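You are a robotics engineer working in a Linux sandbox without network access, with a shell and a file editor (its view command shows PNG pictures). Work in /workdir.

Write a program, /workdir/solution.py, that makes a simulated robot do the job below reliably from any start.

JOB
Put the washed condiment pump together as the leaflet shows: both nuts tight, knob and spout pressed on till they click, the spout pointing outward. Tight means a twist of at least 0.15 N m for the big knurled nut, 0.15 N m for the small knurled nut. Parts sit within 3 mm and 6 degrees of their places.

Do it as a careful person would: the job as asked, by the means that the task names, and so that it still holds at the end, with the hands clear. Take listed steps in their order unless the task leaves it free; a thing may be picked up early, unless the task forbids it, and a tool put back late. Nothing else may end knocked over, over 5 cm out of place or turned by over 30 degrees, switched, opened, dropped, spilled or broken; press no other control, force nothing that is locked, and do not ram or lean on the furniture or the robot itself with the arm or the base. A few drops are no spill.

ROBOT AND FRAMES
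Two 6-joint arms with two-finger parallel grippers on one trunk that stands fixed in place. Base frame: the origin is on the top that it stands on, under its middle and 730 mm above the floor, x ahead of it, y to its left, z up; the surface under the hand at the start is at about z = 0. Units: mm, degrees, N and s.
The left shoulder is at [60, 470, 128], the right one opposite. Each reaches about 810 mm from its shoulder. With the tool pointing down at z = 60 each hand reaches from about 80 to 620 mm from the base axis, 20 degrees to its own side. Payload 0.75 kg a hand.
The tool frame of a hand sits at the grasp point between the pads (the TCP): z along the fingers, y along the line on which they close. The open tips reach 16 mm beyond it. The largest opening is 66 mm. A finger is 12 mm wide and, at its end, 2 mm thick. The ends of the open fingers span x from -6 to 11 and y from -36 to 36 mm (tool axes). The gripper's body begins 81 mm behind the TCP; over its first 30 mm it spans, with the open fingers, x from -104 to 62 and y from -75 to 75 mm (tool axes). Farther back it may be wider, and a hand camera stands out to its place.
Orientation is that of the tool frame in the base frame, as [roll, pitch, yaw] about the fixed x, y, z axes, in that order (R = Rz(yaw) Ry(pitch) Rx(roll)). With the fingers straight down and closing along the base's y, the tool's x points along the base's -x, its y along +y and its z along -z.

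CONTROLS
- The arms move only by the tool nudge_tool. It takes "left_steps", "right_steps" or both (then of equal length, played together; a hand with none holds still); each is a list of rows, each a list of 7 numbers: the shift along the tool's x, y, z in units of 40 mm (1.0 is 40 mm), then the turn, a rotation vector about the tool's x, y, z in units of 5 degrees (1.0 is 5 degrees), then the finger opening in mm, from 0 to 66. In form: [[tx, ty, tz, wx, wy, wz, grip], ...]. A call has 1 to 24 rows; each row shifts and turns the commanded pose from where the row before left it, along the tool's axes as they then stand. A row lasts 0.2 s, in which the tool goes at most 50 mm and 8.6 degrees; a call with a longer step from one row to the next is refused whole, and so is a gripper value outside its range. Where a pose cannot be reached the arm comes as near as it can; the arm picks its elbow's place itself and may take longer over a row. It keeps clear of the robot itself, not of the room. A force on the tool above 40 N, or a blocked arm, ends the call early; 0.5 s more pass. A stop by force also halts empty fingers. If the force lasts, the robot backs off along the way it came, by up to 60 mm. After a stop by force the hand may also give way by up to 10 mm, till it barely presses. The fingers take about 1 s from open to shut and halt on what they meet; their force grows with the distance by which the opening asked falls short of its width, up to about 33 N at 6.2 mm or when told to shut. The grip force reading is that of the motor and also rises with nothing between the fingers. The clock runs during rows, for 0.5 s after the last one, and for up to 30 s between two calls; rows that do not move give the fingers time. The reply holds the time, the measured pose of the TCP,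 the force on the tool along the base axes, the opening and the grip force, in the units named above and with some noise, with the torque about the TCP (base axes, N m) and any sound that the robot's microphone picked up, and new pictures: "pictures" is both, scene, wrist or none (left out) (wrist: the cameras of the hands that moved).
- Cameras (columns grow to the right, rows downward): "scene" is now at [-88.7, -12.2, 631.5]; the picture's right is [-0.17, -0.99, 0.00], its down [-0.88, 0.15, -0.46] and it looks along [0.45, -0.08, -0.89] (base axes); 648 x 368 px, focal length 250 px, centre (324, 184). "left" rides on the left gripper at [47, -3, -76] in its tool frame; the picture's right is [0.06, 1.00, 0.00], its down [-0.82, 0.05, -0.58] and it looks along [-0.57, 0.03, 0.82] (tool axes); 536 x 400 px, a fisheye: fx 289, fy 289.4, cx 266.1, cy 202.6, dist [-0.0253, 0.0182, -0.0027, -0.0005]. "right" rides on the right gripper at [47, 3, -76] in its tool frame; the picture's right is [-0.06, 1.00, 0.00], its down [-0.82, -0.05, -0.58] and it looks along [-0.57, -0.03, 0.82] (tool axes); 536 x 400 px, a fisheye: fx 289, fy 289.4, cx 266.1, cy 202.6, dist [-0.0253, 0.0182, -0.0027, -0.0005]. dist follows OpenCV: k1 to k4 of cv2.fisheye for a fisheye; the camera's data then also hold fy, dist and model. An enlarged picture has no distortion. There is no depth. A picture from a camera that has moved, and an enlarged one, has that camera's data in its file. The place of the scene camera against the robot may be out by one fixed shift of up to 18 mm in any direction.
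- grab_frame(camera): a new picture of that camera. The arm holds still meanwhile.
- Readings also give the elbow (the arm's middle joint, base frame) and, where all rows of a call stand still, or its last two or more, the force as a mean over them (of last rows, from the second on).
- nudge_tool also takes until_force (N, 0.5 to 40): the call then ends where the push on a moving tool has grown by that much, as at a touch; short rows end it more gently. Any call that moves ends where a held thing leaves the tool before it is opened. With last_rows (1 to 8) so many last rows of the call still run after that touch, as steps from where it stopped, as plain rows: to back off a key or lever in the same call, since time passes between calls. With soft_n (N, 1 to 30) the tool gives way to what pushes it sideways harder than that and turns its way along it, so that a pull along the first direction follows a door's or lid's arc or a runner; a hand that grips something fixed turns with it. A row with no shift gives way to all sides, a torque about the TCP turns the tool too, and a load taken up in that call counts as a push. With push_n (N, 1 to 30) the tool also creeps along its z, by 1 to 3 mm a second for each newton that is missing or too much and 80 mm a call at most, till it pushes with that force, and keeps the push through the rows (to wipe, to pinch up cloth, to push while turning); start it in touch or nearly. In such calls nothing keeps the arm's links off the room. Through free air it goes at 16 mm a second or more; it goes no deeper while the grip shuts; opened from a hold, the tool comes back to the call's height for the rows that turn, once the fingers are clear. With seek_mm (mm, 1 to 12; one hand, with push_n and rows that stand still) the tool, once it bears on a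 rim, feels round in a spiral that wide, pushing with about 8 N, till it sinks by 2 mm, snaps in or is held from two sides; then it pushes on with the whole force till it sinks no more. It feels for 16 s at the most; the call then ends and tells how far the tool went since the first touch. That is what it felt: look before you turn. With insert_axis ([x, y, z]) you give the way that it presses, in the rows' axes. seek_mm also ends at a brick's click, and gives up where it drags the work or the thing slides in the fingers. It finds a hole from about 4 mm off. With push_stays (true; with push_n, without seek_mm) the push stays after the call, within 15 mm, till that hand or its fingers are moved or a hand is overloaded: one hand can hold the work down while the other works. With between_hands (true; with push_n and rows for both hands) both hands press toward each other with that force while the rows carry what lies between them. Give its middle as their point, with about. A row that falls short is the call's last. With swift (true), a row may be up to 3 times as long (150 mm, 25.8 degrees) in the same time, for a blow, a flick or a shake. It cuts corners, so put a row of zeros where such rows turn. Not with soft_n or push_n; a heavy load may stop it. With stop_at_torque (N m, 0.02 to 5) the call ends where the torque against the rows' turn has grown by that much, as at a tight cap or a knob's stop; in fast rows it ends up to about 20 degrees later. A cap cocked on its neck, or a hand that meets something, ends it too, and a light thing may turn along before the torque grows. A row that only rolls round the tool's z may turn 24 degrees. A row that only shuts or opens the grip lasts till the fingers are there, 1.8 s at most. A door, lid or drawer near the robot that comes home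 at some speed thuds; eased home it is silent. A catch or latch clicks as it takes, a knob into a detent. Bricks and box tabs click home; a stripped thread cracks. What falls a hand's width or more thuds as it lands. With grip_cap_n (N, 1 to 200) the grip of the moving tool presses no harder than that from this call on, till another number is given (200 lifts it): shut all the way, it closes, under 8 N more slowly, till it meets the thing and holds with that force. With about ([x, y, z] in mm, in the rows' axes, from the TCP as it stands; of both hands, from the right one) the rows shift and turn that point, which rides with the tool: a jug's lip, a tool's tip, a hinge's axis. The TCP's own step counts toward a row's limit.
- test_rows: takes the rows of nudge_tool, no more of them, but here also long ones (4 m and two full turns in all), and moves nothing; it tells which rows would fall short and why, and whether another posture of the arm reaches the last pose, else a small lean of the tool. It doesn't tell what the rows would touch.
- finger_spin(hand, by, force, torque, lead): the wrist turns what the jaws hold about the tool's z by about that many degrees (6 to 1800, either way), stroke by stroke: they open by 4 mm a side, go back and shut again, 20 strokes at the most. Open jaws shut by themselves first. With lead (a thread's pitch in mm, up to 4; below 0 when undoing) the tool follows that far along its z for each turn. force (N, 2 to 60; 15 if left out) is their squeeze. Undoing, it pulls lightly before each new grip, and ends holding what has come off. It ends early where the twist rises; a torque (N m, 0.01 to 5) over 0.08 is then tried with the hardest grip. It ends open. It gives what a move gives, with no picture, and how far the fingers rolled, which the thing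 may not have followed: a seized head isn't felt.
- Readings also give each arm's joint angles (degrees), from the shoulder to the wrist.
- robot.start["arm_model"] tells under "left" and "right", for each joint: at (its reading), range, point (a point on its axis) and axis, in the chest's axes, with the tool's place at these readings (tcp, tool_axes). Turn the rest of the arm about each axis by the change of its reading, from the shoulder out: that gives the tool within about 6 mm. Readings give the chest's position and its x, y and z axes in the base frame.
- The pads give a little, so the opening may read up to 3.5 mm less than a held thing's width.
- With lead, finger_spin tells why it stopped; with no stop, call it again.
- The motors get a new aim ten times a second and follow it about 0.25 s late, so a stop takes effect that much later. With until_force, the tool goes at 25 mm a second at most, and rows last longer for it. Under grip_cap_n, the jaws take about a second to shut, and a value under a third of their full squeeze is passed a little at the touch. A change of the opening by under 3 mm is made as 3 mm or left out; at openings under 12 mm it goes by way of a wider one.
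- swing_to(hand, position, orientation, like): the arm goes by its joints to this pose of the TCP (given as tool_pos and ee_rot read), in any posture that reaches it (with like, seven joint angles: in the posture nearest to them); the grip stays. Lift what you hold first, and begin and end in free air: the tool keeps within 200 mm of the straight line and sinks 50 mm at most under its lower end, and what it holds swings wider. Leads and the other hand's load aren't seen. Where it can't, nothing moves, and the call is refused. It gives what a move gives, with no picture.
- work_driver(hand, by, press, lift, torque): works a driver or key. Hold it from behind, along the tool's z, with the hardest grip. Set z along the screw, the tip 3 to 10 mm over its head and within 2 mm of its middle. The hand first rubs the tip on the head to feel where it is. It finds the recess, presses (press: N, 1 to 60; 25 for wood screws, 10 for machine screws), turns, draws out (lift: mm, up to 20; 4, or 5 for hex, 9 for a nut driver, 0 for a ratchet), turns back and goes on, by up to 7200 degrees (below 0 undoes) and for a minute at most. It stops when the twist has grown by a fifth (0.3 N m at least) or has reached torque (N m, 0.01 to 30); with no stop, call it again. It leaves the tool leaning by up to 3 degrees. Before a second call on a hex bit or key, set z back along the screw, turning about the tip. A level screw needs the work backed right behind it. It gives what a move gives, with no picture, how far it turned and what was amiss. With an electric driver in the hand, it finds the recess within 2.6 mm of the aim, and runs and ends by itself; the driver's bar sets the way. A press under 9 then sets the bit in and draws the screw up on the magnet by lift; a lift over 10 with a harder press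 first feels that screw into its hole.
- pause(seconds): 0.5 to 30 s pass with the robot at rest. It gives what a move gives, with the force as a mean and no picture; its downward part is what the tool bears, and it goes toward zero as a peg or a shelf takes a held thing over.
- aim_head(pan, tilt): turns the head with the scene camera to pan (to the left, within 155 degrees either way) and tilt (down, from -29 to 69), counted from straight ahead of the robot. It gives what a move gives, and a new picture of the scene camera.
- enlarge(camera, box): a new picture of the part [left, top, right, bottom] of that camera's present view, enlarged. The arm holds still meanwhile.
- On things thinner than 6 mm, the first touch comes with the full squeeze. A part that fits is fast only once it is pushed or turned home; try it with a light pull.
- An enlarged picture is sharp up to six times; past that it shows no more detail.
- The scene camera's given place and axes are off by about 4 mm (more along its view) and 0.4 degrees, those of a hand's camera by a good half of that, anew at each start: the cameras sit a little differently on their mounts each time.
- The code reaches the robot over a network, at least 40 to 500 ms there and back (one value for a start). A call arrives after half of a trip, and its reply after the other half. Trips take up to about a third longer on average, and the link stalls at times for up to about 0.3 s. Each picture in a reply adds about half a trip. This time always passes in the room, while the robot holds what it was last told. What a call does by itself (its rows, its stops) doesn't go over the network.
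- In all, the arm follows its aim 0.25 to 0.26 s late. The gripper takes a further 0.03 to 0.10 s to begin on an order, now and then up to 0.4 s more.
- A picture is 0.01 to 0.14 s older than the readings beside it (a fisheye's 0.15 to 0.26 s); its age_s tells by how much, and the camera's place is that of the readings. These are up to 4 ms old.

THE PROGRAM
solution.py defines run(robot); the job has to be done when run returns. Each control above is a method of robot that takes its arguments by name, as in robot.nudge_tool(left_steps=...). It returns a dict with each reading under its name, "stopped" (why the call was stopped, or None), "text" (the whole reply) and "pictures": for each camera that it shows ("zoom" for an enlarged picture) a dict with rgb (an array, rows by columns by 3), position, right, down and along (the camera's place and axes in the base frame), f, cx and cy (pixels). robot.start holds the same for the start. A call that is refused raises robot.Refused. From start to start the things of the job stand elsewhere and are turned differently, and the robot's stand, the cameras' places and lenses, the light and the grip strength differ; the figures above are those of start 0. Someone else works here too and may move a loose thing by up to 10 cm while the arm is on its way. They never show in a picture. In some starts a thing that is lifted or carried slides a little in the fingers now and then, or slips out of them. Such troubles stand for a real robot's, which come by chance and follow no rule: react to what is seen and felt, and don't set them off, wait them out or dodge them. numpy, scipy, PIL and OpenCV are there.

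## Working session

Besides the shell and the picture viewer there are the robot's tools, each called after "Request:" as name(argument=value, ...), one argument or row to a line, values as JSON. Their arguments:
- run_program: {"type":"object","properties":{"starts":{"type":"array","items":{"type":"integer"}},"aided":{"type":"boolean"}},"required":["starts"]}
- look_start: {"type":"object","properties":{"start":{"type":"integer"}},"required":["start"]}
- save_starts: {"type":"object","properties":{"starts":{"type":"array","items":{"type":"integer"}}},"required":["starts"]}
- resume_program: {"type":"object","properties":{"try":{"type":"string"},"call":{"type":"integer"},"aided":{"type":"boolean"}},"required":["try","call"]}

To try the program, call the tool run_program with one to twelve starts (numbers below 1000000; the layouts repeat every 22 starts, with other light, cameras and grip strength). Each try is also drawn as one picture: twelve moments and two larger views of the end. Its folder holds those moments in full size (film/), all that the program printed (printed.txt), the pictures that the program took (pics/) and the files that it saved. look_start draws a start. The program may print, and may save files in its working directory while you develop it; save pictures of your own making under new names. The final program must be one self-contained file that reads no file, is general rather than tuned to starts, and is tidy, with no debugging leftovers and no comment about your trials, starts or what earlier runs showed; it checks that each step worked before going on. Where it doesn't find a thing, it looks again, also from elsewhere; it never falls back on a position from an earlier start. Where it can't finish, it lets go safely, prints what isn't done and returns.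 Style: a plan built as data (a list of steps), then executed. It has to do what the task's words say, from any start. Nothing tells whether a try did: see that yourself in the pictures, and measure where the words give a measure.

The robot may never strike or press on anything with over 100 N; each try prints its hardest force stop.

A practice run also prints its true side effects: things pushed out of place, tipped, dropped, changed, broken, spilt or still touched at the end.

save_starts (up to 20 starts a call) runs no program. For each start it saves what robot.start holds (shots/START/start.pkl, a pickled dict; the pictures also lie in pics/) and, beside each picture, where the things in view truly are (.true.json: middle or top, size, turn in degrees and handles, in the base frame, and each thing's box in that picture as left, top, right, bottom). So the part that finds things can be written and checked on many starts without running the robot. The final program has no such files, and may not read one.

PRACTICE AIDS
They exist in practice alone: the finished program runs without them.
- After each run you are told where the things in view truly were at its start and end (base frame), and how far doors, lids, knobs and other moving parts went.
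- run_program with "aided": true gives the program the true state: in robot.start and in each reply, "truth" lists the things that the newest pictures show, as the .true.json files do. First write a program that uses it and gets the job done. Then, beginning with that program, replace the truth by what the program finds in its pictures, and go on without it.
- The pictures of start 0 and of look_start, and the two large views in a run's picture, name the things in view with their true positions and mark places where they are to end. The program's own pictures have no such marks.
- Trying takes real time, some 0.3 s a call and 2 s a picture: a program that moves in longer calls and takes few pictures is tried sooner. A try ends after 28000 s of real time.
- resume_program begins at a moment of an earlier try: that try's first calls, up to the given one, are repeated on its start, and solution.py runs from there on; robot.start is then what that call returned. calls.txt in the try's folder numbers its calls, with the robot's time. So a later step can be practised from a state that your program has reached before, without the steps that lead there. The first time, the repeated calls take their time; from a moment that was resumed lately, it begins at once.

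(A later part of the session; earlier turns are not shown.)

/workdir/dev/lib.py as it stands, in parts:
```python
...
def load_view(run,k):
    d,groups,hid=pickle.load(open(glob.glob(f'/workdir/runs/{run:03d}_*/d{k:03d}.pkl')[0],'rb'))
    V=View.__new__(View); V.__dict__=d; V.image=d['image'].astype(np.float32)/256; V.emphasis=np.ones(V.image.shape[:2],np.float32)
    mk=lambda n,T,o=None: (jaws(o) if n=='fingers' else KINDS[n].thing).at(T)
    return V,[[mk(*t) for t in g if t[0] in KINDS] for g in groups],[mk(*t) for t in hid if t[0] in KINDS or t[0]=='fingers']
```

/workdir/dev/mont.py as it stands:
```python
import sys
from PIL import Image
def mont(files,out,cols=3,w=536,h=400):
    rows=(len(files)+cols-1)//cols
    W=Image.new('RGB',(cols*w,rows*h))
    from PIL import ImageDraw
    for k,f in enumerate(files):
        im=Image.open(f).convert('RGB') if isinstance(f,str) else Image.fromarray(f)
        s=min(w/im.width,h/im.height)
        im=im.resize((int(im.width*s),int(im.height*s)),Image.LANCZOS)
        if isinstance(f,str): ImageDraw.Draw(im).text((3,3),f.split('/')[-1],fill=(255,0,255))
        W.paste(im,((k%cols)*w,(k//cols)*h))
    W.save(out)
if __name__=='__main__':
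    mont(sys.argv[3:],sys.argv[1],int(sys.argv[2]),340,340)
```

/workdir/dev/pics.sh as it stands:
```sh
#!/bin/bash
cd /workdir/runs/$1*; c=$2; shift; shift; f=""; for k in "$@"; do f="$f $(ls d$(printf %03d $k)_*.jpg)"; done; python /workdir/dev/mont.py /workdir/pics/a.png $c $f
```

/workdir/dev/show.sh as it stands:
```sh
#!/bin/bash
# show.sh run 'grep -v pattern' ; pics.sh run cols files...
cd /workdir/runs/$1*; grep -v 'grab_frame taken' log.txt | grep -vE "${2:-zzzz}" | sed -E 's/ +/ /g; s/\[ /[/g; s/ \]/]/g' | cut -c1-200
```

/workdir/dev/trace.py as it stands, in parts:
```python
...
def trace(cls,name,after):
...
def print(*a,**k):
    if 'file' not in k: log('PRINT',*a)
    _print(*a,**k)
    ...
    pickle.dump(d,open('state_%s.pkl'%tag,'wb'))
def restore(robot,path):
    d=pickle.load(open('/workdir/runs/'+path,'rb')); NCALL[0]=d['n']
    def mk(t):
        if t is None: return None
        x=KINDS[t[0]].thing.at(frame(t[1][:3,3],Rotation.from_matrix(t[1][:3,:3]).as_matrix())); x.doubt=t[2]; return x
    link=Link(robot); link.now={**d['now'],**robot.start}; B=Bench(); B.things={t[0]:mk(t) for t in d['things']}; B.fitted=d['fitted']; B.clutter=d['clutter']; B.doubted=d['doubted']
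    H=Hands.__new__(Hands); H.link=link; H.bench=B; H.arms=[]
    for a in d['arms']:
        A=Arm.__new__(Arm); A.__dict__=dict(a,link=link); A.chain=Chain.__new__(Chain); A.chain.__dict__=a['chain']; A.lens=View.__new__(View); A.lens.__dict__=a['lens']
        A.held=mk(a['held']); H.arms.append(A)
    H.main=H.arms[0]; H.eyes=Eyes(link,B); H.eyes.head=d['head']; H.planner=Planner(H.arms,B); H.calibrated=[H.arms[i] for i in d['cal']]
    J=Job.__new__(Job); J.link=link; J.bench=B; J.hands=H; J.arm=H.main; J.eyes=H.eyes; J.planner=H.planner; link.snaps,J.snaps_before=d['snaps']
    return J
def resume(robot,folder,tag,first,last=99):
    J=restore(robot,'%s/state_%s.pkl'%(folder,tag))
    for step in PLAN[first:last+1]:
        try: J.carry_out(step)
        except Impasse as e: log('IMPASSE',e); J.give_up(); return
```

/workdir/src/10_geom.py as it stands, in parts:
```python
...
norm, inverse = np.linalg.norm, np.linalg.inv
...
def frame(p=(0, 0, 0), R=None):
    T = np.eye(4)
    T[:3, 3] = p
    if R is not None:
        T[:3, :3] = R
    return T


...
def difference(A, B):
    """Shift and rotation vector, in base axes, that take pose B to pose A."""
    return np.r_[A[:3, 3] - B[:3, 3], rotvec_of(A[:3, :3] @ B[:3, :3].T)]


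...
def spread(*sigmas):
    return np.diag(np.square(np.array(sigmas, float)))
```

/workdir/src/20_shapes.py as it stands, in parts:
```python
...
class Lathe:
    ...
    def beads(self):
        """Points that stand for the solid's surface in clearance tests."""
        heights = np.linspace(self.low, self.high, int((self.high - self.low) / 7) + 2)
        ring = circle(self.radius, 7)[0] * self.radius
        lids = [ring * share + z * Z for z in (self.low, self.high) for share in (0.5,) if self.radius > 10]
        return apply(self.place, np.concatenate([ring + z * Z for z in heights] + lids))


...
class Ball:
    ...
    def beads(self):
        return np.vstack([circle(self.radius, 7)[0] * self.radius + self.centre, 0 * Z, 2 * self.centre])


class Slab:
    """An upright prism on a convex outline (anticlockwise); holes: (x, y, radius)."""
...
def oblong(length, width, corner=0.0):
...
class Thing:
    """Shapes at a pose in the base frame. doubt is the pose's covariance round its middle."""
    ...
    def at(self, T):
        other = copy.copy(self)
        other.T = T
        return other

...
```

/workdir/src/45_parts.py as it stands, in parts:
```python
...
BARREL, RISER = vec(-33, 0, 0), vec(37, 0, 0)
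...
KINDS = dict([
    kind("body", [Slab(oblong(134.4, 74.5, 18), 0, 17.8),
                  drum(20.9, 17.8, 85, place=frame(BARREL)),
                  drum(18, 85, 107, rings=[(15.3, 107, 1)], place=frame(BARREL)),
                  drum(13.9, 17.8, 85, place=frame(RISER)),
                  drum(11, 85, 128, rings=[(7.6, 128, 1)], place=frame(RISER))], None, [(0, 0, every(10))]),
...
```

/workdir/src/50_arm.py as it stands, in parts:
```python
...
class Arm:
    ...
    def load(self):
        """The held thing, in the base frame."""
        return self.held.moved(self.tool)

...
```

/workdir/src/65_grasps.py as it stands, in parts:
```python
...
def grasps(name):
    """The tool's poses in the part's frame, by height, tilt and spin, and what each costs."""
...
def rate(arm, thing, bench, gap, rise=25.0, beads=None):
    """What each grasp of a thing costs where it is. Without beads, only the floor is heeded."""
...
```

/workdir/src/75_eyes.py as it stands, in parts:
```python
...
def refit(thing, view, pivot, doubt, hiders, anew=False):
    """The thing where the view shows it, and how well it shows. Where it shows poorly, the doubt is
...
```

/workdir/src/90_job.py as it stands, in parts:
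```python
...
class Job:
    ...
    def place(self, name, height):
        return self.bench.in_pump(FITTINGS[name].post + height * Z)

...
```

```bash
cd /workdir; dev/show.sh 043 'inch miss|glide miss|TEXT|  cal 0.[6-9]|  pump 0.[6-9]|see_load.* 0.[7-9]|close_look.* 0.[7-9]|\] go ' | tail -32; ls runs/043_start0 | grep -E 'state|empty'; cat src/30_vision.py
```

```text
[298 682s] MISFIT big nut [-0. 0. 4.45 -0. -0. 0.] body [361.5 -208.27] -6.4
[299 687s] roll 280 False j6 139.8 [0.04 -0.26 0.1] [-0.8 -1.3 -4.]
[301 690s] grip 57 57.1 0.0
[302 693s] roll -280 False j6 -139.7 [-0.09 0.05 0.03] [0.9 -0.1 -1.8]
[304 697s] grip 0 44.9 32.4
[304 697s] MISFIT big nut [-0. 0. 2.89 0. 0. -0.] body [361.09 -208.35] -6.4
[305 704s] roll 280 False j6 139.1 [-0.08 -0.4 0.08] [1.4 1.9 -1.2]
[307 707s] grip 57 56.8 0.1
[308 709s] roll -279 False j6 -140.1 [0.08 -0.11 0.] [-2.4 -2.5 -2.2]
[311 714s] grip 0 45.9 32.1
[311 714s] MISFIT big nut [0. -0. 1.34 0. -0. -0.] body [360.71 -208.13] -6.7
[313 738s] STOPPED nudge_tool stopped in row 23 (right hand): the torque grew by the amount asked; the commanded pose is now the measured one
[313 738s] roll 280 True j6 137.9 [-0.18 -0.29 -0.24] [0.9 1.9 0.1]
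[314 740s] bear 8 [0.08 -0.01 0.02 -0.02 0.02 0.1] [-4.3 -4.6 3.2]
[315 741s] roll 2 False j6 138.1 [0.1 -0.44 0.31] [-2.5 -3.3 2.8]
[316 743s] roll 2 False j6 139.5 [0.18 -0.35 0.39] [-2.7 -3.9 1.7]
[318 746s] grip 57 56.8 0.0
[320 749s] pump 0.53 634 [-0.41 -1.02 -0.14 -0.06 0.08 -2.12] d133_pump.jpg
[320 749s] see_fitted big nut 0.67 [-0.1 0.14 0.21 0.02 -0.02 -0.] d134_see_fitted_big_nut.jpg
[320 749s] MISFIT big nut [-0.12 0.13 0.21 0.02 -0.02 0.] body [360.16 -209.26] -8.8
[320 749s] STEP 9 put the outlet ball into the riser robot 541 s
[320 750s] PLAN outlet ball direct right cost 6.9 open 30 tilt -20.0 [48. 41. 70. -4. 50. 1.] [31. 6. 100. 14. 63. -60.] [464. -43. 7.] [397. -215. 127.]
[326 764s] cal 0.55 187 [-0.37 0.34 -1.26 0.01 -0.35 0.11] d136_cal.jpg
[332 770s] grip 0 12.2 32.9
[334 774s] PRINT put the outlet ball into the riser: the outlet ball cannot be put in as it is held
[336 777s] WITHDRAWN right outlet ball
[336 778s] PRINT put the outlet ball into the riser: the outlet ball cannot be put in as it is held
[337 779s] WITHDRAWN right outlet ball
[337 780s] SETBACK in set_aside there is no room to set the outlet ball down
[337 780s] PRINT put the outlet ball into the riser: there is no room to set the outlet ball down
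[338 782s] WITHDRAWN right outlet ball
[338 782s] PRINT put the outlet ball into the riser: the outlet ball cannot be put in as it is held
d006_empty.jpg
d008_empty.jpg
state_0.pkl
state_1.pkl
state_2.pkl
state_3.pkl
state_4.pkl
state_5.pkl
state_6.pkl
state_7.pkl
state_8.pkl
state_9.pkl
state_r336.pkl
state_r338.pkl
# ---------------------------------------------------------------------------
# Pictures, and fitting shapes to their edges.
# ---------------------------------------------------------------------------

Fit = namedtuple("Fit", "move share count information")


def doubled(normals):
    return np.c_[normals[:, 0] ** 2 - normals[:, 1] ** 2, 2 * normals.prod(1)].astype(np.float32)


class View:
    """A picture with its lens and its camera's pose. emphasis tells how much an edge counts at each pixel."""

    def __init__(self, picture, T=None):
        self.image = cv2.GaussianBlur(picture["rgb"].astype(np.float32), (0, 0), 0.8)
        self.size = vec(*self.image.shape[1::-1])
        self.focal = vec(picture["f"], picture.get("fy", picture["f"]))
        self.centre = vec(picture["cx"], picture["cy"]) - 0.5
        self.dist = picture.get("dist")
        axes = np.c_[picture["right"], picture["down"], picture["along"]]
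        self.told = frame(picture["position"], Rotation.from_matrix(axes).as_matrix())
        self.T = self.told if T is None else T
        self.emphasis = np.ones(self.image.shape[:2], np.float32)
        self.fields = {}

    @property
    def eye(self):
        return self.T[:3, 3]

    def project(self, points):
        p = (np.atleast_2d(points) - self.eye) @ self.T[:3, :3]
        if self.dist is None:
            return p[:, :2] / np.maximum(p[:, 2:], 1e-3) * self.focal + self.centre
        r = np.maximum(norm(p[:, :2], axis=1), 1e-9)
        theta = np.arctan2(r, p[:, 2])
        bent = theta * np.polyval([*self.dist[::-1], 1], np.minimum(theta, 1.3) ** 2)
        return p[:, :2] * (bent / r)[:, None] * self.focal + self.centre

    def rays(self, pixels):
        p = (np.atleast_2d(pixels) - self.centre) / self.focal
        if self.dist is not None:
            bent = theta = np.maximum(norm(p, axis=1), 1e-9)
            for _ in range(4):
                theta = bent / np.polyval([*self.dist[::-1], 1], theta ** 2)
            p = p * (np.tan(theta) / bent)[:, None]
        return unit(np.c_[p, np.ones(len(p))]) @ self.T[:3, :3].T

    def on_level(self, pixels, z):
        d = self.rays(pixels)
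        return self.eye + d * ((z - self.eye[2]) / np.minimum(d[:, 2], -1e-3))[:, None]

    def scale(self, point):
        """Pixels per mm at a point."""
        return self.focal[0] / norm(point - self.eye)

    def inside(self, pixels, margin=3):
        return ((pixels >= margin) & (pixels <= self.size - 1 - margin)).all(1)

    def sample(self, pixels, image=None):
        grid = np.atleast_3d(pixels).astype(np.float32) if pixels.ndim > 2 else pixels[None].astype(np.float32)
        values = cv2.remap(self.image if image is None else image, grid, None, cv2.INTER_LINEAR,
                           borderMode=cv2.BORDER_REPLICATE)
        return values if pixels.ndim > 2 else values[0]

    def outline(self, things, hiders=(), spacing=4.0):
        """Visible edge points of the things: in space, in the picture, and their normals there."""
        pieces = []
        for thing in things:
            points, tangents = thing.edges(self.eye, spacing / self.scale(thing.T[:3, 3]))
            seen = self.inside(self.project(points))
            for other in things:
                if other is not thing:
                    seen &= ~other.hides(points, self.eye)
            for other in hiders:
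                seen &= ~other.hides(points, self.eye, 1.0)
            pieces.append((points[seen], tangents[seen]))
        points, tangents = joined(pieces)
        pixels = self.project(points)
        along = self.project(points + 0.1 * tangents) - pixels
        return points, pixels, unit(along)[:, ::-1] * (1, -1)

    def seek_edges(self, pixels, normals, reach):
        """For each point the way along its normal to the likeliest edge, and that edge's weight."""
        k = np.arange(-reach - 1.5, reach + 1.6, 0.5)
        line = pixels[:, None] + k[None, :, None] * normals[:, None]
        aside = (normals[:, ::-1] * (1.5, -1.5))[:, None]
        strips = [self.sample(line + s * aside) for s in (-1, 0, 1)]
        profile = sum(strips) / 3
        slope = norm(profile[:, 4:] - profile[:, :-4], axis=2) / 2
        sideways = norm(strips[2] - strips[0], axis=2)[:, 3:-3] / 3
        before, here, after = slope[:, :-2], slope[:, 1:-1], slope[:, 2:]
        strength = here / (here + 8.0) * ((here > before) & (here >= after) & (here > 2 * sideways) & (here > 2))
        strength, k = strength * self.sample(line[:, 3:-3], self.emphasis), k[3:-3]
        best = np.argmax(strength * np.exp(-0.5 * (k / reach) ** 2), axis=1)
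        pick = np.arange(len(pixels)), best
        curve = np.minimum(before[pick] - 2 * here[pick] + after[pick], -1e-6)
        return k[best] + 0.25 * (before[pick] - after[pick]) / curve, strength[pick]

    def field(self, blur):
        """Edge direction (doubled angle) times strength, spread by a blur."""
        if not self.fields:
            gx, gy = (cv2.Sobel(self.image, cv2.CV_32F, *d, scale=1 / 8) for d in ((1, 0), (0, 1)))
            a, b = (gx * gx - gy * gy).sum(2), 2 * (gx * gy).sum(2)
            power = np.hypot(a, b) + 1e-6
            slope, half = np.sqrt(power), np.arctan2(b, a) / 2
            here = np.dstack(np.meshgrid(np.arange(self.size[0]), np.arange(self.size[1])))
            step = np.dstack([np.cos(half), np.sin(half)])
            crest = (slope >= self.sample(here + step, slope)) & (slope > self.sample(here - step, slope))
            weight = crest * power / (power + 36.0) * (slope > 2.5) * self.emphasis
            self.fields[0] = (np.dstack([a, b]) * (weight / power)[..., None]).astype(np.float32)
        if blur not in self.fields:
            wide = cv2.GaussianBlur(self.fields[0], (0, 0), blur) * (2.5 * blur)
            self.fields[blur] = wide / np.maximum(norm(wide, axis=2, keepdims=True), 1)
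        return self.fields[blur]

    def slide(self, pixels, normals, reach, blur=1.5):
        """How well an outline lies on edges for each shift within reach: (scores, shifts)."""
        stride = max(1, int(blur))
        k = np.arange(-int(reach / stride + 1), int(reach / stride + 1) + 1) * stride
        spots = np.round(pixels).astype(int)
        low, high = spots.min(0) + k[0], spots.max(0) + k[-1] + 1
        patch = np.zeros((*(high - low)[::-1], 2), np.float32)
        a, b = np.maximum(low, 0), np.minimum(high, self.size.astype(int))
        patch[a[1] - low[1]:b[1] - low[1], a[0] - low[0]:b[0] - low[0]] = self.field(blur)[a[1]:b[1], a[0]:b[0]]
        shifts, pitch = np.dstack(np.meshgrid(k, k)), (1, patch.shape[1])
        found = patch.view(np.complex64).take(((spots - low) @ pitch)[:, None] + (shifts @ pitch).ravel())
        scores = (doubled(normals).view(np.complex64).conj().T @ found).real / len(spots)
        return scores.reshape(len(k), len(k)), shifts

    def agreement(self, things, hiders=(), blur=1.5):
        """How well the things' outline lies on edges, from about 0 to 1."""
        _, pixels, normals = self.outline(things, hiders)
        if len(pixels) < 8:
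            return 0.0
        return float((self.sample(pixels, self.field(blur)) * doubled(normals)).sum(1).mean())

    def best_shift(self, things, reach, hiders=(), blur=1.5):
        """The shift in the picture that lays the things' outline best on edges, and its score."""
        _, pixels, normals = self.outline(things, hiders, 5.0)
        if len(pixels) < 8:
            return np.zeros(2), 0.0
        scores, shifts = self.slide(pixels, normals, reach, blur)
        best = np.unravel_index(np.argmax(scores), scores.shape)
        return shifts[best].astype(float), float(scores[best])


def fit(things, view, pivot, doubt, start=None, hiders=(), reaches=(6, 4, 3, 2, 1.5, 1.5)):
    """The common motion of the things that lays their edges on those in the view.

    doubt is the covariance, before looking, of the shift and of the turn round the pivot. The things
    may also look a little too large or small, so their size tells only roughly how far off they are."""
    prior = block_diag(inverse(doubt), 1 / 0.15 ** 2)
    x = np.zeros(6) if start is None else np.array(start, float)
    result = Fit(motion(x, pivot), 0.0, 0, np.zeros((6, 6)))
    for reach in reaches:
        move = motion(x, pivot)
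        points, pixels, normals = view.outline([thing.moved(move) for thing in things], hiders)
        if len(points) < 4:
            return result
        slopes = np.stack([((view.project(points + 0.01 * e) - pixels) * normals).sum(1) * 100 for e in (X, Y, Z)], 1)
        outward = points - points.mean(0)
        J = np.c_[slopes, np.radians(np.cross(points - pivot - x[:3], slopes)),
                  (slopes * outward).sum(1) / np.sqrt((outward ** 2).sum(1).mean())]
        blur = np.maximum(0.25 * norm(slopes, axis=1), 1)
        gap, strength = view.seek_edges(pixels, normals, max(reach, 1.5 * np.median(blur)))
        step = np.zeros(7)
        trust = min(1.0, 60 / len(gap)) / (0.35 * blur) ** 2
        for _ in range(6):
            weight = trust * strength / (1 + ((gap - J @ step) / np.maximum(0.25 * reach + 0.1, 0.5 * blur)) ** 2) ** 1.5
            total = J.T @ (J * weight[:, None]) + prior
            step = np.linalg.solve(total, J.T @ (weight * gap) - prior[:, :6] @ x)
        x = np.r_[x[:3] + step[:3], rotvec_of(turn(step[3:6]) @ turn(x[3:]))]
        share = np.mean((strength > 0) & (np.abs(gap - J @ step) < blur))
        information = (total - prior - np.outer(total[6], total[6]) / total[6, 6])[:6, :6]
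        result = Fit(motion(x, pivot), float(share), len(gap), information)
    return result


def sight(things, view, pivot, doubt, hiders=(), rolls=(0,)):
    """Like fit, but it first searches the picture as widely as the doubt asks for."""
    points, pixels, _ = view.outline(things, hiders)
    if len(points) < 8:
        return Fit(np.eye(4), 0.0, 0, np.zeros((6, 6)))
    spot = points[np.argmin(norm(pixels - pixels.mean(0), axis=1))]
    J = np.transpose([view.project(apply(motion(0.01 * e, pivot), spot))[0] - view.project(spot)[0]
                      for e in np.eye(6)]) * 100
    scatter = J @ doubt @ J.T + 0.01 * np.eye(2)
    reach = min(3 * np.sqrt(np.linalg.eigvalsh(scatter)[-1]), 120)
    trials = []
    for roll in rolls:
        spun = about(view.eye, turn(unit(spot - view.eye) * roll))
        shift, score = view.best_shift([thing.moved(spun) for thing in things], reach, hiders, 3 if reach > 25 else 1.5)
        trials.append((score, motion(doubt @ J.T @ np.linalg.solve(scatter, shift), pivot) @ spun))
    move = max(trials, key=lambda trial: trial[0])[1]
    start = np.r_[apply(move, pivot) - pivot, rotvec_of(move[:3, :3])]
    reaches = [r for r in (12, 9, 6, 4) if r < reach / 3] + [3, 2, 1.5, 1.5]
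    return fit(things, view, pivot, doubt, start, hiders, reaches)
```

```bash
cd /workdir/dev; cat > off.py <<'EOF'
from lib import *
import types
NCALL=[0]
_t=open('/workdir/dev/trace.py').read()
exec(_t[_t.index('def restore'):_t.index('def resume')],globals())
def offline(path):
    return restore(types.SimpleNamespace(start={}),path)
EOF
cat > t34.py <<'EOF'
from off import *
J=offline('043_start0/state_r336.pkl'); arm=J.arm
print(arm.held.T, inverse(arm.held.T))
name=arm.held.name
poses,costs=grasps(name)
apart = norm((poses - inverse(arm.held.T))[..., :3, :] * (1, 1, 1, 0.03), axis=(-2, -1)) + 9 * np.isinf(costs)
i=np.unravel_index(apart.argmin(),apart.shape); print(i,apart.min(),poses[i],costs[i])
goal=arm.held.at(J.place(name,127))
print(rate(arm,goal,J.bench,4,21).min(2)); print(rate(arm,goal,J.bench,4,21,J.bench.beads()).min(2))
EOF
python t34.py; cd ..; dev/pics.sh 043 2 6 8; cat src/20_shapes.py | head -150
```

```text
[[-0.67 -0.66 -0.34  4.29]
 [-0.7   0.71 -0.01  0.27]
 [ 0.25  0.24 -0.94 18.06]
 [ 0.    0.    0.    1.  ]] [[-0.67 -0.7   0.25 -1.4 ]
 [-0.66  0.71  0.24 -1.61]
 [-0.34 -0.01 -0.94 18.44]
 [ 0.    0.    0.    1.  ]]
(np.int64(0), np.int64(8), np.int64(3)) 0.03866353979690265 [[-0.66 -0.71  0.24 -1.21]
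 [-0.66  0.71  0.24 -1.21]
 [-0.34  0.   -0.94 19.55]
 [ 0.    0.    0.    1.  ]] 0.16000000000000003
[[8.25 6.05 4.19 2.65 1.47 0.64 0.16 0.   0.16 0.65 1.63 2.85 4.41]
 [8.95 6.75 4.89 3.35 2.17 1.34 0.86 0.7  0.86 1.35 2.33 3.55 5.11]]
[[ inf  inf  inf  inf  inf  inf 3.16  inf  inf  inf  inf  inf  inf]
 [ inf  inf  inf  inf 4.74 3.99 2.95 3.27 3.46  inf  inf  inf  inf]]
# ---------------------------------------------------------------------------
# Shapes. Each tells which of its edges an eye sees and which points it hides.
# ---------------------------------------------------------------------------

SKIN = 0.2


@functools.lru_cache(maxsize=None)
def spokes(count):
    a = np.arange(count) * 2 * np.pi / count
    c, s, o = np.cos(a), np.sin(a), np.zeros(count)
    return np.c_[c, s, o], np.c_[-s, c, o]


def circle(radius, step):
    """Directions outward and along a circle, about a step apart on it."""
    return spokes(int(min(max(2 * np.pi * radius / step, 10), 120)))


def segment(a, b, step):
    count = min(max(round(norm(b - a) / step), 1), 60)
    share = (np.arange(count)[:, None] + 0.5) / count
    return a + share * (b - a), np.tile(unit(b - a), (count, 1))


def joined(pieces):
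    if not pieces:
        return np.zeros((0, 3)), np.zeros((0, 3))
    return tuple(np.concatenate(column) for column in zip(*pieces))


def clipped(normals, offsets, points, eye):
    """The stretch of each line of sight that lies inside a set of half-spaces."""
    height = points @ normals.T - offsets
    rate = (eye - points) @ normals.T
    rate = np.where(np.abs(rate) < 1e-9, 1e-9, rate)
    t = -height / rate
    return np.where(rate < 0, t, 0).max(1, initial=0), np.where(rate > 0, t, 1).min(1, initial=1)


class Lathe:
    """A convex turned solid. profile: (radius, height) from the foot up; rings:
    (radius, height, facing) of further circles on its top (1), foot (-1) or side (0)."""

    def __init__(self, profile, rings=(), place=None, rims=(True, True)):
        self.profile = np.array(profile, float)
        self.rings, self.rims = rings, rims
        self.place = np.eye(4) if place is None else place
        self.back = inverse(self.place)
        d = np.diff(self.profile, axis=0)
        self.faces = np.vstack([(0, -1), unit(np.c_[d[:, 1], -d[:, 0]]), (0, 1)])
        self.radius = self.profile[:, 0].max()
        self.low, self.high = self.profile[0, 1], self.profile[-1, 1]

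    def edges(self, eye, step):
        eye = apply(self.back, eye)
        pieces = []
        last = len(self.profile) - 1
        for i, (r, z) in enumerate(self.profile):
            if (i == 0 and not self.rims[0]) or (i == last and not self.rims[1]):
                continue
            out, along = circle(r, step)
            pair = self.faces[i:i + 2]
            front = np.outer(out @ eye - r, pair[:, 0]) + (eye[2] - z) * pair[:, 1] > 0
            sharp = pair[0] @ pair[1] < 0.8
            seen = front.any(1) if sharp else front[:, 0] != front[:, 1]
            pieces.append(((out * r + z * Z)[seen], along[seen]))
        for (r0, z0), (r1, z1), (nr, nz) in zip(self.profile, self.profile[1:], self.faces[1:]):
            cosine = (r0 - nz * (eye[2] - z0) / max(nr, 1e-6)) / max(np.hypot(*eye[:2]), 1e-6)
            if abs(cosine) < 1 and np.hypot(r1 - r0, z1 - z0) > 0.4 * step:
                for side in (1, -1):
                    out = heading(bearing(eye) + side * np.degrees(np.arccos(cosine)))
                    pieces.append(segment(out * r0 + z0 * Z, out * r1 + z1 * Z, step))
        for r, z, facing in self.rings:
            out, along = circle(r, step)
            seen = np.full(len(out), (eye[2] - z) * facing > 0) if facing else out @ eye > r
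            pieces.append(((out * r + z * Z)[seen], along[seen]))
        points, tangents = joined(pieces)
        return apply(self.place, points), tangents @ self.place[:3, :3].T

    def hides(self, points, eye, grow=0.0):
        points, eye = apply(self.back, points), apply(self.back, eye)
        grow -= SKIN
        t0, t1 = clipped(np.array([Z, -Z]), vec(self.high + grow, grow - self.low), points, eye)
        p, d = points[:, :2], (eye - points)[:, :2]
        a = np.maximum((d * d).sum(1), 1e-9)
        b = (p * d).sum(1)
        disc = b * b - a * ((p * p).sum(1) - (self.radius + grow) ** 2)
        root = np.sqrt(np.maximum(disc, 0))
        return (disc > 0) & (np.maximum(t0, (-b - root) / a) < np.minimum(t1, (-b + root) / a))

    def beads(self):
        """Points that stand for the solid's surface in clearance tests."""
        heights = np.linspace(self.low, self.high, int((self.high - self.low) / 7) + 2)
        ring = circle(self.radius, 7)[0] * self.radius
        lids = [ring * share + z * Z for z in (self.low, self.high) for share in (0.5,) if self.radius > 10]
        return apply(self.place, np.concatenate([ring + z * Z for z in heights] + lids))


def drum(radius, low, high, **more):
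    return Lathe([(radius, low), (radius, high)], **more)


def pipe(a, b, radius, **more):
    a, b = np.array(a, float), np.array(b, float)
    return drum(radius, 0, norm(b - a), place=frame(a, turn_onto(Z, b - a)), **more)


class Ball:
    def __init__(self, radius):
        self.radius, self.centre = radius, radius * Z

    def edges(self, eye, step):
        d = eye - self.centre
        sine = self.radius / norm(d)
        out, along = circle(self.radius, step)
        R = turn_onto(Z, d)
        return self.centre + self.radius * (out * np.sqrt(1 - sine ** 2) + sine * Z) @ R.T, along @ R.T

    def hides(self, points, eye, grow=0.0):
        d = unit(eye - points)
        ahead = np.clip(((self.centre - points) * d).sum(1), 0, norm(eye - points, axis=1))
        return norm(points + ahead[:, None] * d - self.centre, axis=1) < self.radius + grow - SKIN

    def beads(self):
        return np.vstack([circle(self.radius, 7)[0] * self.radius + self.centre, 0 * Z, 2 * self.centre])


class Slab:
    """An upright prism on a convex outline (anticlockwise); holes: (x, y, radius)."""

    def __init__(self, outline, low, high, holes=()):
        self.corners = np.c_[np.array(outline, float), np.zeros(len(outline))]
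        self.ends = np.roll(self.corners, -1, axis=0)
        self.sides = unit(np.cross(self.ends - self.corners, Z))
        self.low, self.high, self.holes = low, high, holes
        self.normals = np.vstack([self.sides, Z, -Z])
        self.offsets = np.r_[(self.sides * self.corners).sum(1), high, -low]

    def edges(self, eye, step):
        pieces = []
        front = self.normals @ eye > self.offsets
        for z, face in ((self.high, front[-2]), (self.low, front[-1])):
            for a, b, side in zip(self.corners, self.ends, front):
                if face or side:
                    pieces.append(segment(a + z * Z, b + z * Z, step))
            for x, y, r in self.holes:
                out, along = circle(r, step)
                rim = out * r + (x, y, z)
                seen = ~self.hides(rim, eye)
```

View /workdir/pics/a.png

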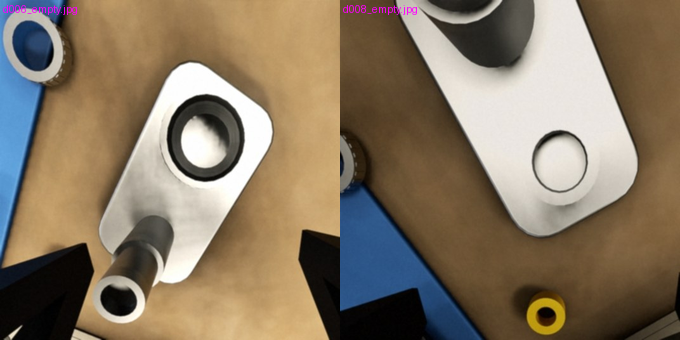

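```bash
cd /workdir; dev/show.sh 043 'inch miss|glide miss|TEXT|  cal |see_load|close_look|\] go ' | sed -n 1,48p | cut -c1-170; ls runs/043_start0/*.pkl | grep -v state | xargs -n1 basename | tr '\n' ' '; sed -n 150,295p src/20_shapes.py
```

```text
[0 0s] STEP 0 find the parts robot 0 s
[14 10s] FIND ['first leaflet', 'second leaflet'] 0.35 1s -> first leaflet [591. 543. 131.] tilt 120 a0.78; second leaflet [590. -170. 131.] tilt 120 a0.74 d001_find.jpg
[14 15s] FIND ['peg board', 'drying board'] 0.35 4s -> peg board [354. 73. 16.] tilt 0 a0.62; drying board [376. -405. 10.] tilt 0 a0.48 d002_find.jpg
[14 19s] FIND ['body'] 0.35 3s -> body [362. -207. 64.] tilt 0 a0.69 d003_find.jpg
[14 31s] FIND 8 0.6 12s -> big nut [231. -126. 11.] tilt 0 a0.84; small nut [330. -313. 15.] tilt 0 a0.81; first collar [267. -454. 16.] tilt 0 a0.86; knob [211. -223. 13
[14 46s] FIND 5 0.35 14s -> plunger [116. 1. 49.] tilt 0 a0.78; spring [426. 75. 37.] tilt 0 a0.62; cover plate [450. -406. 24.] tilt 0 a0.65; spout [510. 120. 19.] tilt 
[25 86s] pump 0.73 584 [0.49 0.34 0.29 -0.01 0.09 0.06] d005_pump.jpg
[27 91s] pump 0.63 333 [0.58 0.28 -0.69 -0.03 0.09 -0.] d007_pump.jpg
[27 91s] STEP 1 put the inlet ball into the barrel robot 68 s
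[27 92s] PLAN inlet ball direct right cost 3.6 open 35 tilt -20.0 [53. 38. 74. 0. 49. -12.] [46. -4. 117. -6. 48. 5.] [405. -9. 18.] [331. -204. 105.]
[38 112s] grip 0 17.3 32.9
[43 125s] pump 0.84 596 [-0.13 -0.55 0.19 0.01 0.04 0.06] d013_pump.jpg
[43 125s] OFFSET [11.01 11.28 22.98] lean 0.6
[45 128s] pump 0.75 505 [0.29 0.06 0.04 -0.1 0.21 0.05] d015_pump.jpg
[45 128s] OFFSET [-0.53 0.45 13.36] lean 0.6
[49 135s] grip 27 27.2 0.0
[52 140s] pump 0.72 575 [0.36 -0.22 -0.43 -0.07 -0.11 0.03] d017_pump.jpg
[52 140s] STEP 2 put the spring into the barrel robot 106 s
[52 141s] PLAN spring direct right cost 5.4 open 44 tilt -40.0 [60. 42. 66. -20. 36. 24.] [30. 23. 86. 26. 99. -136.] [426. 75. 37.] [330. -205. 67.]
[55 151s] FIND ['spring'] 0.3 1s -> spring [428. 78. 37.] tilt 0 a0.43 d020_find.jpg
[62 165s] grip 0 27.2 32.7
[68 184s] pump 0.86 114 [-0.69 0.21 0.19 0.05 0.03 -0.04] d025_pump.jpg
[68 184s] OFFSET [-14.81 3.22 21.26] lean 0.6
[70 189s] pump 0.88 225 [-0.11 -0.23 0.35 0.04 0.07 -0.36] d027_pump.jpg
[70 189s] OFFSET [0.61 -0.83 9.35] lean 0.7
[73 196s] pump 0.89 256 [0.32 0.41 0.41 0.1 0.06 0.24] d029_pump.jpg
[73 196s] OFFSET [-0.01 -0.19 -4.9] lean 0.2
[75 201s] grip 36 36.0 0.1
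[78 207s] pump 0.71 414 [0.2 -0.83 -0.74 -0.09 -0.43 0.18] d031_pump.jpg
[78 207s] STEP 3 put the plunger into the barrel robot 153 s
[78 209s] PLAN plunger direct right cost 0.6 open 27 tilt 0.0 [84. 27. 80. -3. 74. -129.] [45. 6. 96. -4. 79. 62.] [116. 1. 49.] [330. -205. 78.]
[87 224s] grip 0 10.5 33.1
[93 246s] pump 0.83 351 [-0.71 0.44 -0.52 -0.18 -0.3 -0.04] d035_pump.jpg
[93 246s] OFFSET [10.2 -2.73 21.66] lean 0.6
[95 249s] pump 0.76 372 [-0.42 0.42 -0.41 -0.16 -0.21 -0.11] d037_pump.jpg
[95 249s] OFFSET [-0.69 -1.08 8.55] lean 0.4
[98 257s] pump 0.80 371 [-0.5 0.2 -0.3 -0.13 -0.24 -0.05] d039_pump.jpg
[98 257s] OFFSET [0.47 0.21 -4.38] lean 0.3
[100 262s] grip 19 18.7 0.1
[102 265s] pump 0.79 742 [-0.35 0.08 -0.17 -0.08 -0.24 0.2] d041_pump.jpg
[102 265s] see_fitted plunger 0.70 [-0.25 -0.17 1.04 -0.04 -0.31 -0.] d042_see_fitted_plunger.jpg
[102 265s] MISFIT plunger [-0.23 -0.19 1.04 -0.01 -0.32 -0.] body [363.46 -207.98] -4.7
[102 265s] STEP 4 lay the cover plate on robot 194 s
[102 265s] PLAN cover plate direct right cost 1.8 open 66 tilt -10.0 [6. 17. 107. 8. 57. -93.] [39. 17. 92. 3. 79. -141.] [450. -406. 24.] [363. -208. 87.]
[104 271s] FIND ['outlet ball'] 0.5 0s -> d043_find.jpg
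[110 282s] grip 0 57.1 33.9
[115 296s] pump 0.90 58 [-0.88 0.28 -0.39 -0.43 0.16 -0.58] d047_pump.jpg
[115 296s] see_fitted plunger 0.00 [0. 0. 0. 0. 0. 0.] d048_see_fitted_plunger.jpg
d006.pkl d008.pkl d010.pkl d017.pkl d018.pkl d022.pkl d031.pkl d043.pkl d048.pkl d102.pkl d103.pkl d105.pkl d107.pkl d109.pkl d112.pkl d115.pkl d133.pkl d136.pkl                 seen = ~self.hides(rim, eye)
                pieces.append((rim[seen], along[seen]))
        return joined(pieces)

    def hides(self, points, eye, grow=0.0):
        t0, t1 = clipped(self.normals, self.offsets + grow - SKIN, points, eye)
        hidden = t0 < t1
        for x, y, r in self.holes:
            off = [norm((points + t[:, None] * (eye - points))[:, :2] - (x, y), axis=1) for t in (t0, t1)]
            hidden &= np.maximum(*off) > r - grow + SKIN
        return hidden

    def covers(self, points, margin=0.0):
        """Whether points lie over or under the outline."""
        return (points @ self.sides.T < self.offsets[:-2] + margin).all(-1)

    def beads(self):
        rim = np.concatenate([segment(a, b, 7)[0] for a, b in zip(self.corners, self.ends)])
        grid = np.array(list(itertools.product(*map(np.arange, rim.min(0)[:2], rim.max(0)[:2], (9, 9)), [0])))
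        inner = grid[self.covers(grid, -3)]
        for x, y, r in self.holes:
            inner = inner[norm(inner - (x, y, 0), axis=1) > r]
        return np.concatenate([inner + self.high * Z, rim + self.high * Z, rim + self.low * Z])


class Hull:
    """The convex hull of some corners."""

    def __init__(self, corners):
        self.corners = np.array(corners, float)
        hull = ConvexHull(self.corners)
        self.normals, self.offsets = hull.equations[:, :3], -hull.equations[:, 3]
        self.creases = [(i, j, np.intersect1d(hull.simplices[i], hull.simplices[j]))
                        for i, row in enumerate(hull.neighbors) for j in row if i < j]

    def edges(self, eye, step):
        front = self.normals @ eye > self.offsets
        return joined([segment(*self.corners[ends], step) for i, j, ends in self.creases if front[i] != front[j]])

    def hides(self, points, eye, grow=0.0):
        t0, t1 = clipped(self.normals, self.offsets + grow - SKIN, points, eye)
        return t0 < t1

    def beads(self):
        return self.corners


def block(*spans):
    return Hull(list(itertools.product(*spans)))


class Coil:
    """A round wire wound through the given heights, so many of them to a turn."""

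    def __init__(self, radius, wire, heights, per_turn):
        self.wire, self.heights = wire, heights
        self.turns = np.arange(len(heights)) / per_turn
        self.path = np.c_[radius * np.cos(2 * np.pi * self.turns), radius * np.sin(2 * np.pi * self.turns), heights]
        self.along = unit(np.gradient(self.path, axis=0))
        self.envelope = drum(radius + wire, heights[0] - wire, heights[-1] + wire)

    def edges(self, eye, step):
        every = max(1, int(step / 1.5))
        path, along = (np.tile(values[::every], (2, 1)) for values in (self.path, self.along))
        way = eye - path
        points = path + self.wire * unit(np.cross(along, way)) * np.repeat((1, -1), len(path) // 2)[:, None]
        ahead = -2 * (path * way)[:, :2].sum(1) / np.maximum((way[:, :2] ** 2).sum(1), 1e-9)
        crossing = points + ahead[:, None] * way
        turns = (np.arctan2(crossing[:, 1], crossing[:, 0]) / (2 * np.pi) % 1)[:, None] + np.arange(self.turns[-1])
        gap = np.abs(np.interp(turns, self.turns, self.heights) - crossing[:, 2:]).min(1)
        seen = (ahead < 0) | (gap * norm(unit(way)[:, :2], axis=1) > self.wire)
        return points[seen], along[seen]

    def hides(self, points, eye, grow=0.0):
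        return self.envelope.hides(points, eye, grow)

    def beads(self):
        return self.envelope.beads()


def oblong(length, width, corner=0.0):
    outline = []
    for quarter, (sx, sy) in enumerate(((1, 1), (-1, 1), (-1, -1), (1, -1))):
        centre = vec(sx * (length / 2 - corner), sy * (width / 2 - corner))
        for a in np.linspace(0, 90, 6) if corner else (0,):
            outline.append(centre + corner * heading(90 * quarter + a)[:2])
    return outline


class Thing:
    """Shapes at a pose in the base frame. doubt is the pose's covariance round its middle."""

    def __init__(self, name, shapes, T=None):
        self.name, self.shapes = name, shapes
        self.T = np.eye(4) if T is None else T
        self.doubt = np.zeros((6, 6))
        self.cloud = np.concatenate([shape.beads() for shape in shapes])
        self.centre = (self.cloud.min(0) + self.cloud.max(0)) / 2
        self.radius = norm(self.cloud - self.centre, axis=1).max()

    @property
    def middle(self):
        return apply(self.T, self.centre)

    @property
    def axis(self):
        return self.T[:3, 2]

    def at(self, T):
        other = copy.copy(self)
        other.T = T
        return other

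    def named(self, name):
        other = copy.copy(self)
        other.name = name
        return other

    def moved(self, move):
        return self.at(move @ self.T)

    def beads(self):
        return apply(self.T, self.cloud)

    def edges(self, eye, step):
        eye = apply(inverse(self.T), eye)
        pieces = [shape.edges(eye, step) for shape in self.shapes]
        points, tangents = joined(pieces)
        if len(pieces) > 1:
            owner = np.repeat(np.arange(len(pieces)), [len(piece[0]) for piece in pieces])
            hidden = np.any([shape.hides(points, eye) & (owner != i) for i, shape in enumerate(self.shapes)], axis=0)
            points, tangents = points[~hidden], tangents[~hidden]
        return apply(self.T, points), tangents @ self.T[:3, :3].T

    def hides(self, points, eye, grow=0.0):
        hidden = norm(np.cross(self.middle - eye, unit(points - eye)), axis=1) < self.radius + grow + 2
        if hidden.any():
            back = inverse(self.T)
            points, eye = apply(back, points[hidden]), apply(back, eye)
            hidden[hidden] = np.any([shape.hides(points, eye, grow) for shape in self.shapes], axis=0)
        return hidden

    def contains(self, points):
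        back = inverse(self.T)
        points = apply(back, points)
        return np.any([shape.hides(points, points + 0.01, -1.0) for shape in self.shapes], axis=0)
```

```bash
cd /workdir; dev/pics.sh 043 3 5 17 31; grep -n "def tone\|def looks\|TONES\|tone" src/70_search.py | head -20; sed -n 1,110p src/70_search.py
```

```text
44:def tones(view, table):
71:        self.tones = tones(view, bare if bare.any() else self.area)
72:        self.plain = self.tones["table"] | self.tones["blue"] | expanses(self.tones["white"], self.px(80))
73:        kinds = np.argmax([self.tones[tone] for tone in ("table", "blue", "red", "yellow")] + [~self.plain], axis=0)
110:        radius, tone = kind.thing.radius, kind.tone
112:            return self.peaks(self.tones[tone], 0.25 * radius, 0.5)
114:        spots = self.peaks(odd & self.tones[tone] if tone else odd, max(3, radius / 5), 0.3 if radius > 70 else 0.12)
164:        view, tone = self.view, KINDS[thing.name].tone
175:        if tone:
177:            score *= min(1, 0.3 + 1.5 * self.tones[tone][inside].sum() / max(inside.sum(), 1))


# ---------------------------------------------------------------------------
# Finding things whose places are not known.
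# ---------------------------------------------------------------------------

WORK_AREA = Slab(np.array(oblong(700, 960)) + (350, -150), -1, 0)
SQUAT = ("knob", "big nut", "small nut", "first collar", "second collar")
Candidate = namedtuple("Candidate", "evidence score thing")


def oddity(thing):
    """What is held against a squat part that does not stand on its foot."""
    return min(angle_between(thing.axis, Z) / 300, 0.15) * (thing.name in SQUAT)


def widened(mask, pixels):
    return cv2.distanceTransform((~mask).astype(np.uint8), cv2.DIST_L2, 5) <= pixels


def opened(mask, pixels):
    """What is left of a mask where discs of this radius fit into it."""
    return widened(~widened(~mask, pixels), pixels)


def expanses(mask, pixels):
    """The pieces of a mask that are larger than a square of this side."""
    labels = ndimage.label(mask)[0]
    return mask & (np.bincount(labels.ravel()) > pixels ** 2)[labels]


def paint(view, things, grow=0):
    """The mask of the things in a view."""
    mask = np.zeros(view.image.shape[:2], np.uint8)
    for thing in things:
        for shape in thing.shapes:
            points = apply(thing.T, shape.beads())
            pixels = view.project(points[(points - view.eye) @ view.T[:3, 2] > 5])
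            if len(pixels) > 2:
                cv2.fillConvexPoly(mask, cv2.convexHull(np.round(pixels).astype(np.int32)), 1)
    return widened(mask > 0, grow) if grow else mask > 0


def tones(view, table):
    """Masks of the colours, which are judged against that of the table."""
    logs = np.log(np.maximum(view.image, 0) + 6)
    red, green, blue = np.moveaxis(logs - np.median(logs[table], axis=0), 2, 0)
    warm, cool, light = red - green, blue - green, (red + green + blue) / 3
    return {"red": (warm > 0.4) & (light > -1.1),
            "yellow": (cool < -0.35) & (warm < 0.15) & (light > -0.9),
            "blue": (warm < -0.38) & (cool > 0.3),
            "white": (cool > 0.1) & (warm > -0.33) & (light > -0.05),
            "black": (light < -0.5) & (cool > 0.03) & (warm > -0.4),
            "table": (warm > -0.08) & (warm < 0.3) & (cool < 0.1) & (cool > -0.45) & (light > -1.3) & (light < 0.3)}


class Search:
    """Looks through one view. It tries each kind of thing, in each way that it may lie, at the places
    where the view shows its colour, or edges that nothing known accounts for."""

    def __init__(self, view, bench, hiders):
        self.view, self.bench, self.hiders = view, bench, list(hiders)
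        width, height = view.size.astype(int)
        pixels = np.dstack(np.meshgrid(np.arange(0, width, 2), np.arange(0, height, 2)))
        ground = view.on_level(pixels.reshape(-1, 2), 0).reshape(*pixels.shape[:2], 3)
        area = WORK_AREA.covers(ground)
        self.area = cv2.resize(area.astype(np.uint8), (width, height)) > 0
        self.scale = view.scale(np.median(ground[area], axis=0))
        self.area &= ~paint(view, hiders, self.px(4))
        bare = self.area & ~paint(view, bench.others())
        self.tones = tones(view, bare if bare.any() else self.area)
        self.plain = self.tones["table"] | self.tones["blue"] | expanses(self.tones["white"], self.px(80))
        kinds = np.argmax([self.tones[tone] for tone in ("table", "blue", "red", "yellow")] + [~self.plain], axis=0)
        borders = cv2.morphologyEx(kinds.astype(np.uint8), cv2.MORPH_GRADIENT, np.ones((5, 5), np.uint8)) > 0
        view.emphasis, view.fields = np.where(borders, 1, 0.5).astype(np.float32), {}
        view.field(1.5)
        self.edges = view.fields[0]

    def px(self, mm):
        return max(1, round(mm * self.scale))

    def explain(self):
        """Takes the edges of all known things out of the view's edge field."""
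        known = self.bench.others()
        taken = np.zeros(self.area.shape, np.uint8)
        for pixel in np.round(self.view.outline(known, self.hiders, 2.0)[1]).astype(int):
            cv2.circle(taken, pixel.tolist(), self.px(1.6), 1, -1)
        self.view.fields = {0: self.edges * (1 - taken[..., None])}
        plain = self.plain | paint(self.view, self.bench.others(*BOARDS), self.px(2))
        self.odd = self.area & ~plain
        self.enclosed = self.odd & ~opened(~(plain & self.area), self.px(60))

    def share(self, mask, pixels):
        """Which of the places in the picture lie on a mask."""
        return self.view.sample(pixels, mask.view(np.uint8)) > 0

    def peaks(self, image, mm, least):
        """Where a picture, blurred by so much, is highest all round."""
        shrink = max(1, self.px(mm) // 3)
        image = cv2.resize(image.astype(np.float32), None, None, 1 / shrink, 1 / shrink, cv2.INTER_AREA)
        image = cv2.GaussianBlur(image, (0, 0), self.px(mm) / shrink, borderType=cv2.BORDER_CONSTANT)
        rows, columns = np.nonzero((image > least) & (image == ndimage.maximum_filter(image, 7)))
        spots = []
        for spot in np.c_[columns, rows][np.argsort(-image[rows, columns])] * shrink + shrink // 2:
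            if all(norm(spot - other) > self.px(2.5 * mm) for other in spots):
                spots.append(spot)
        return spots

    def spots(self, kind):
        radius, tone = kind.thing.radius, kind.tone
```

View /workdir/pics/a.png

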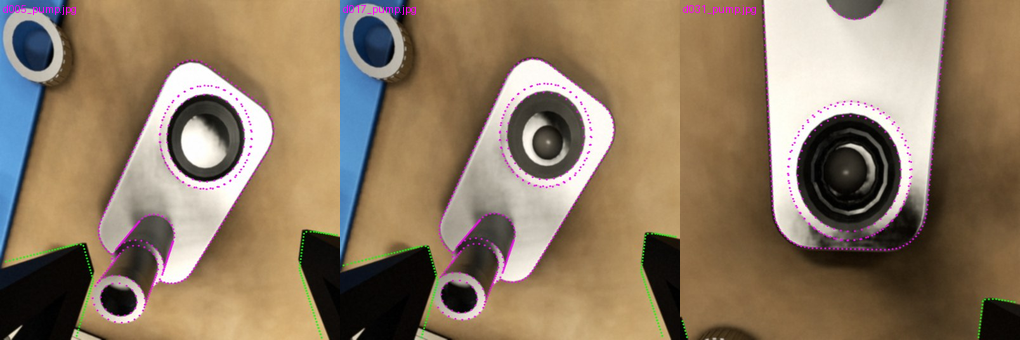

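```bash
cd /workdir/dev; cat > t35.py <<'EOF'
from lib import *
for k in (6,17,31):
    V,groups,hid=load_view(43,k)
    if k==6: body=load_view(43,17)[1][0][0]; body=KINDS['body'].thing.at(pickle.load(open('/workdir/runs/043_start0/state_1.pkl','rb'))['things'][4][1])
    else: body=groups[0][0]
    lid=Thing('lid',[Slab(oblong(200,200),106,107,holes=[(0,0,15.3)])],body.T@frame(BARREL))
    for n in ('inlet ball','spring'):
        t=KINDS[n].thing.at(body.T@frame(BARREL+18*Z))
        s=2.5 if n=='inlet ball' else .7
        seen,score=refit(t,V,t.middle,spread(s,s,.3,.1,.1,.1),[lid],True)
        print(k,n,score,difference(seen.T,t.T))
EOF
python t35.py
```

```text
6 inlet ball 0.35636746883392334 [ 4.85 -2.99  0.01  0.   -0.    0.  ]
6 spring 0.26880553364753723 [  2.43  -3.14   0.02  -0.06  -0.01 -41.97]
17 inlet ball 0.900134801864624 [ 1.29  1.69 -0.01  0.    0.    0.  ]
17 spring 0.29750800132751465 [   0.19   -1.06    0.01    0.32   -0.22 -159.72]
31 inlet ball 0.6565075516700745 [ 0.75  1.95 -0.01  0.    0.    0.  ]
31 spring 0.48668646812438965 [  -0.39    0.86    0.      1.2    -0.25 -158.88]
```

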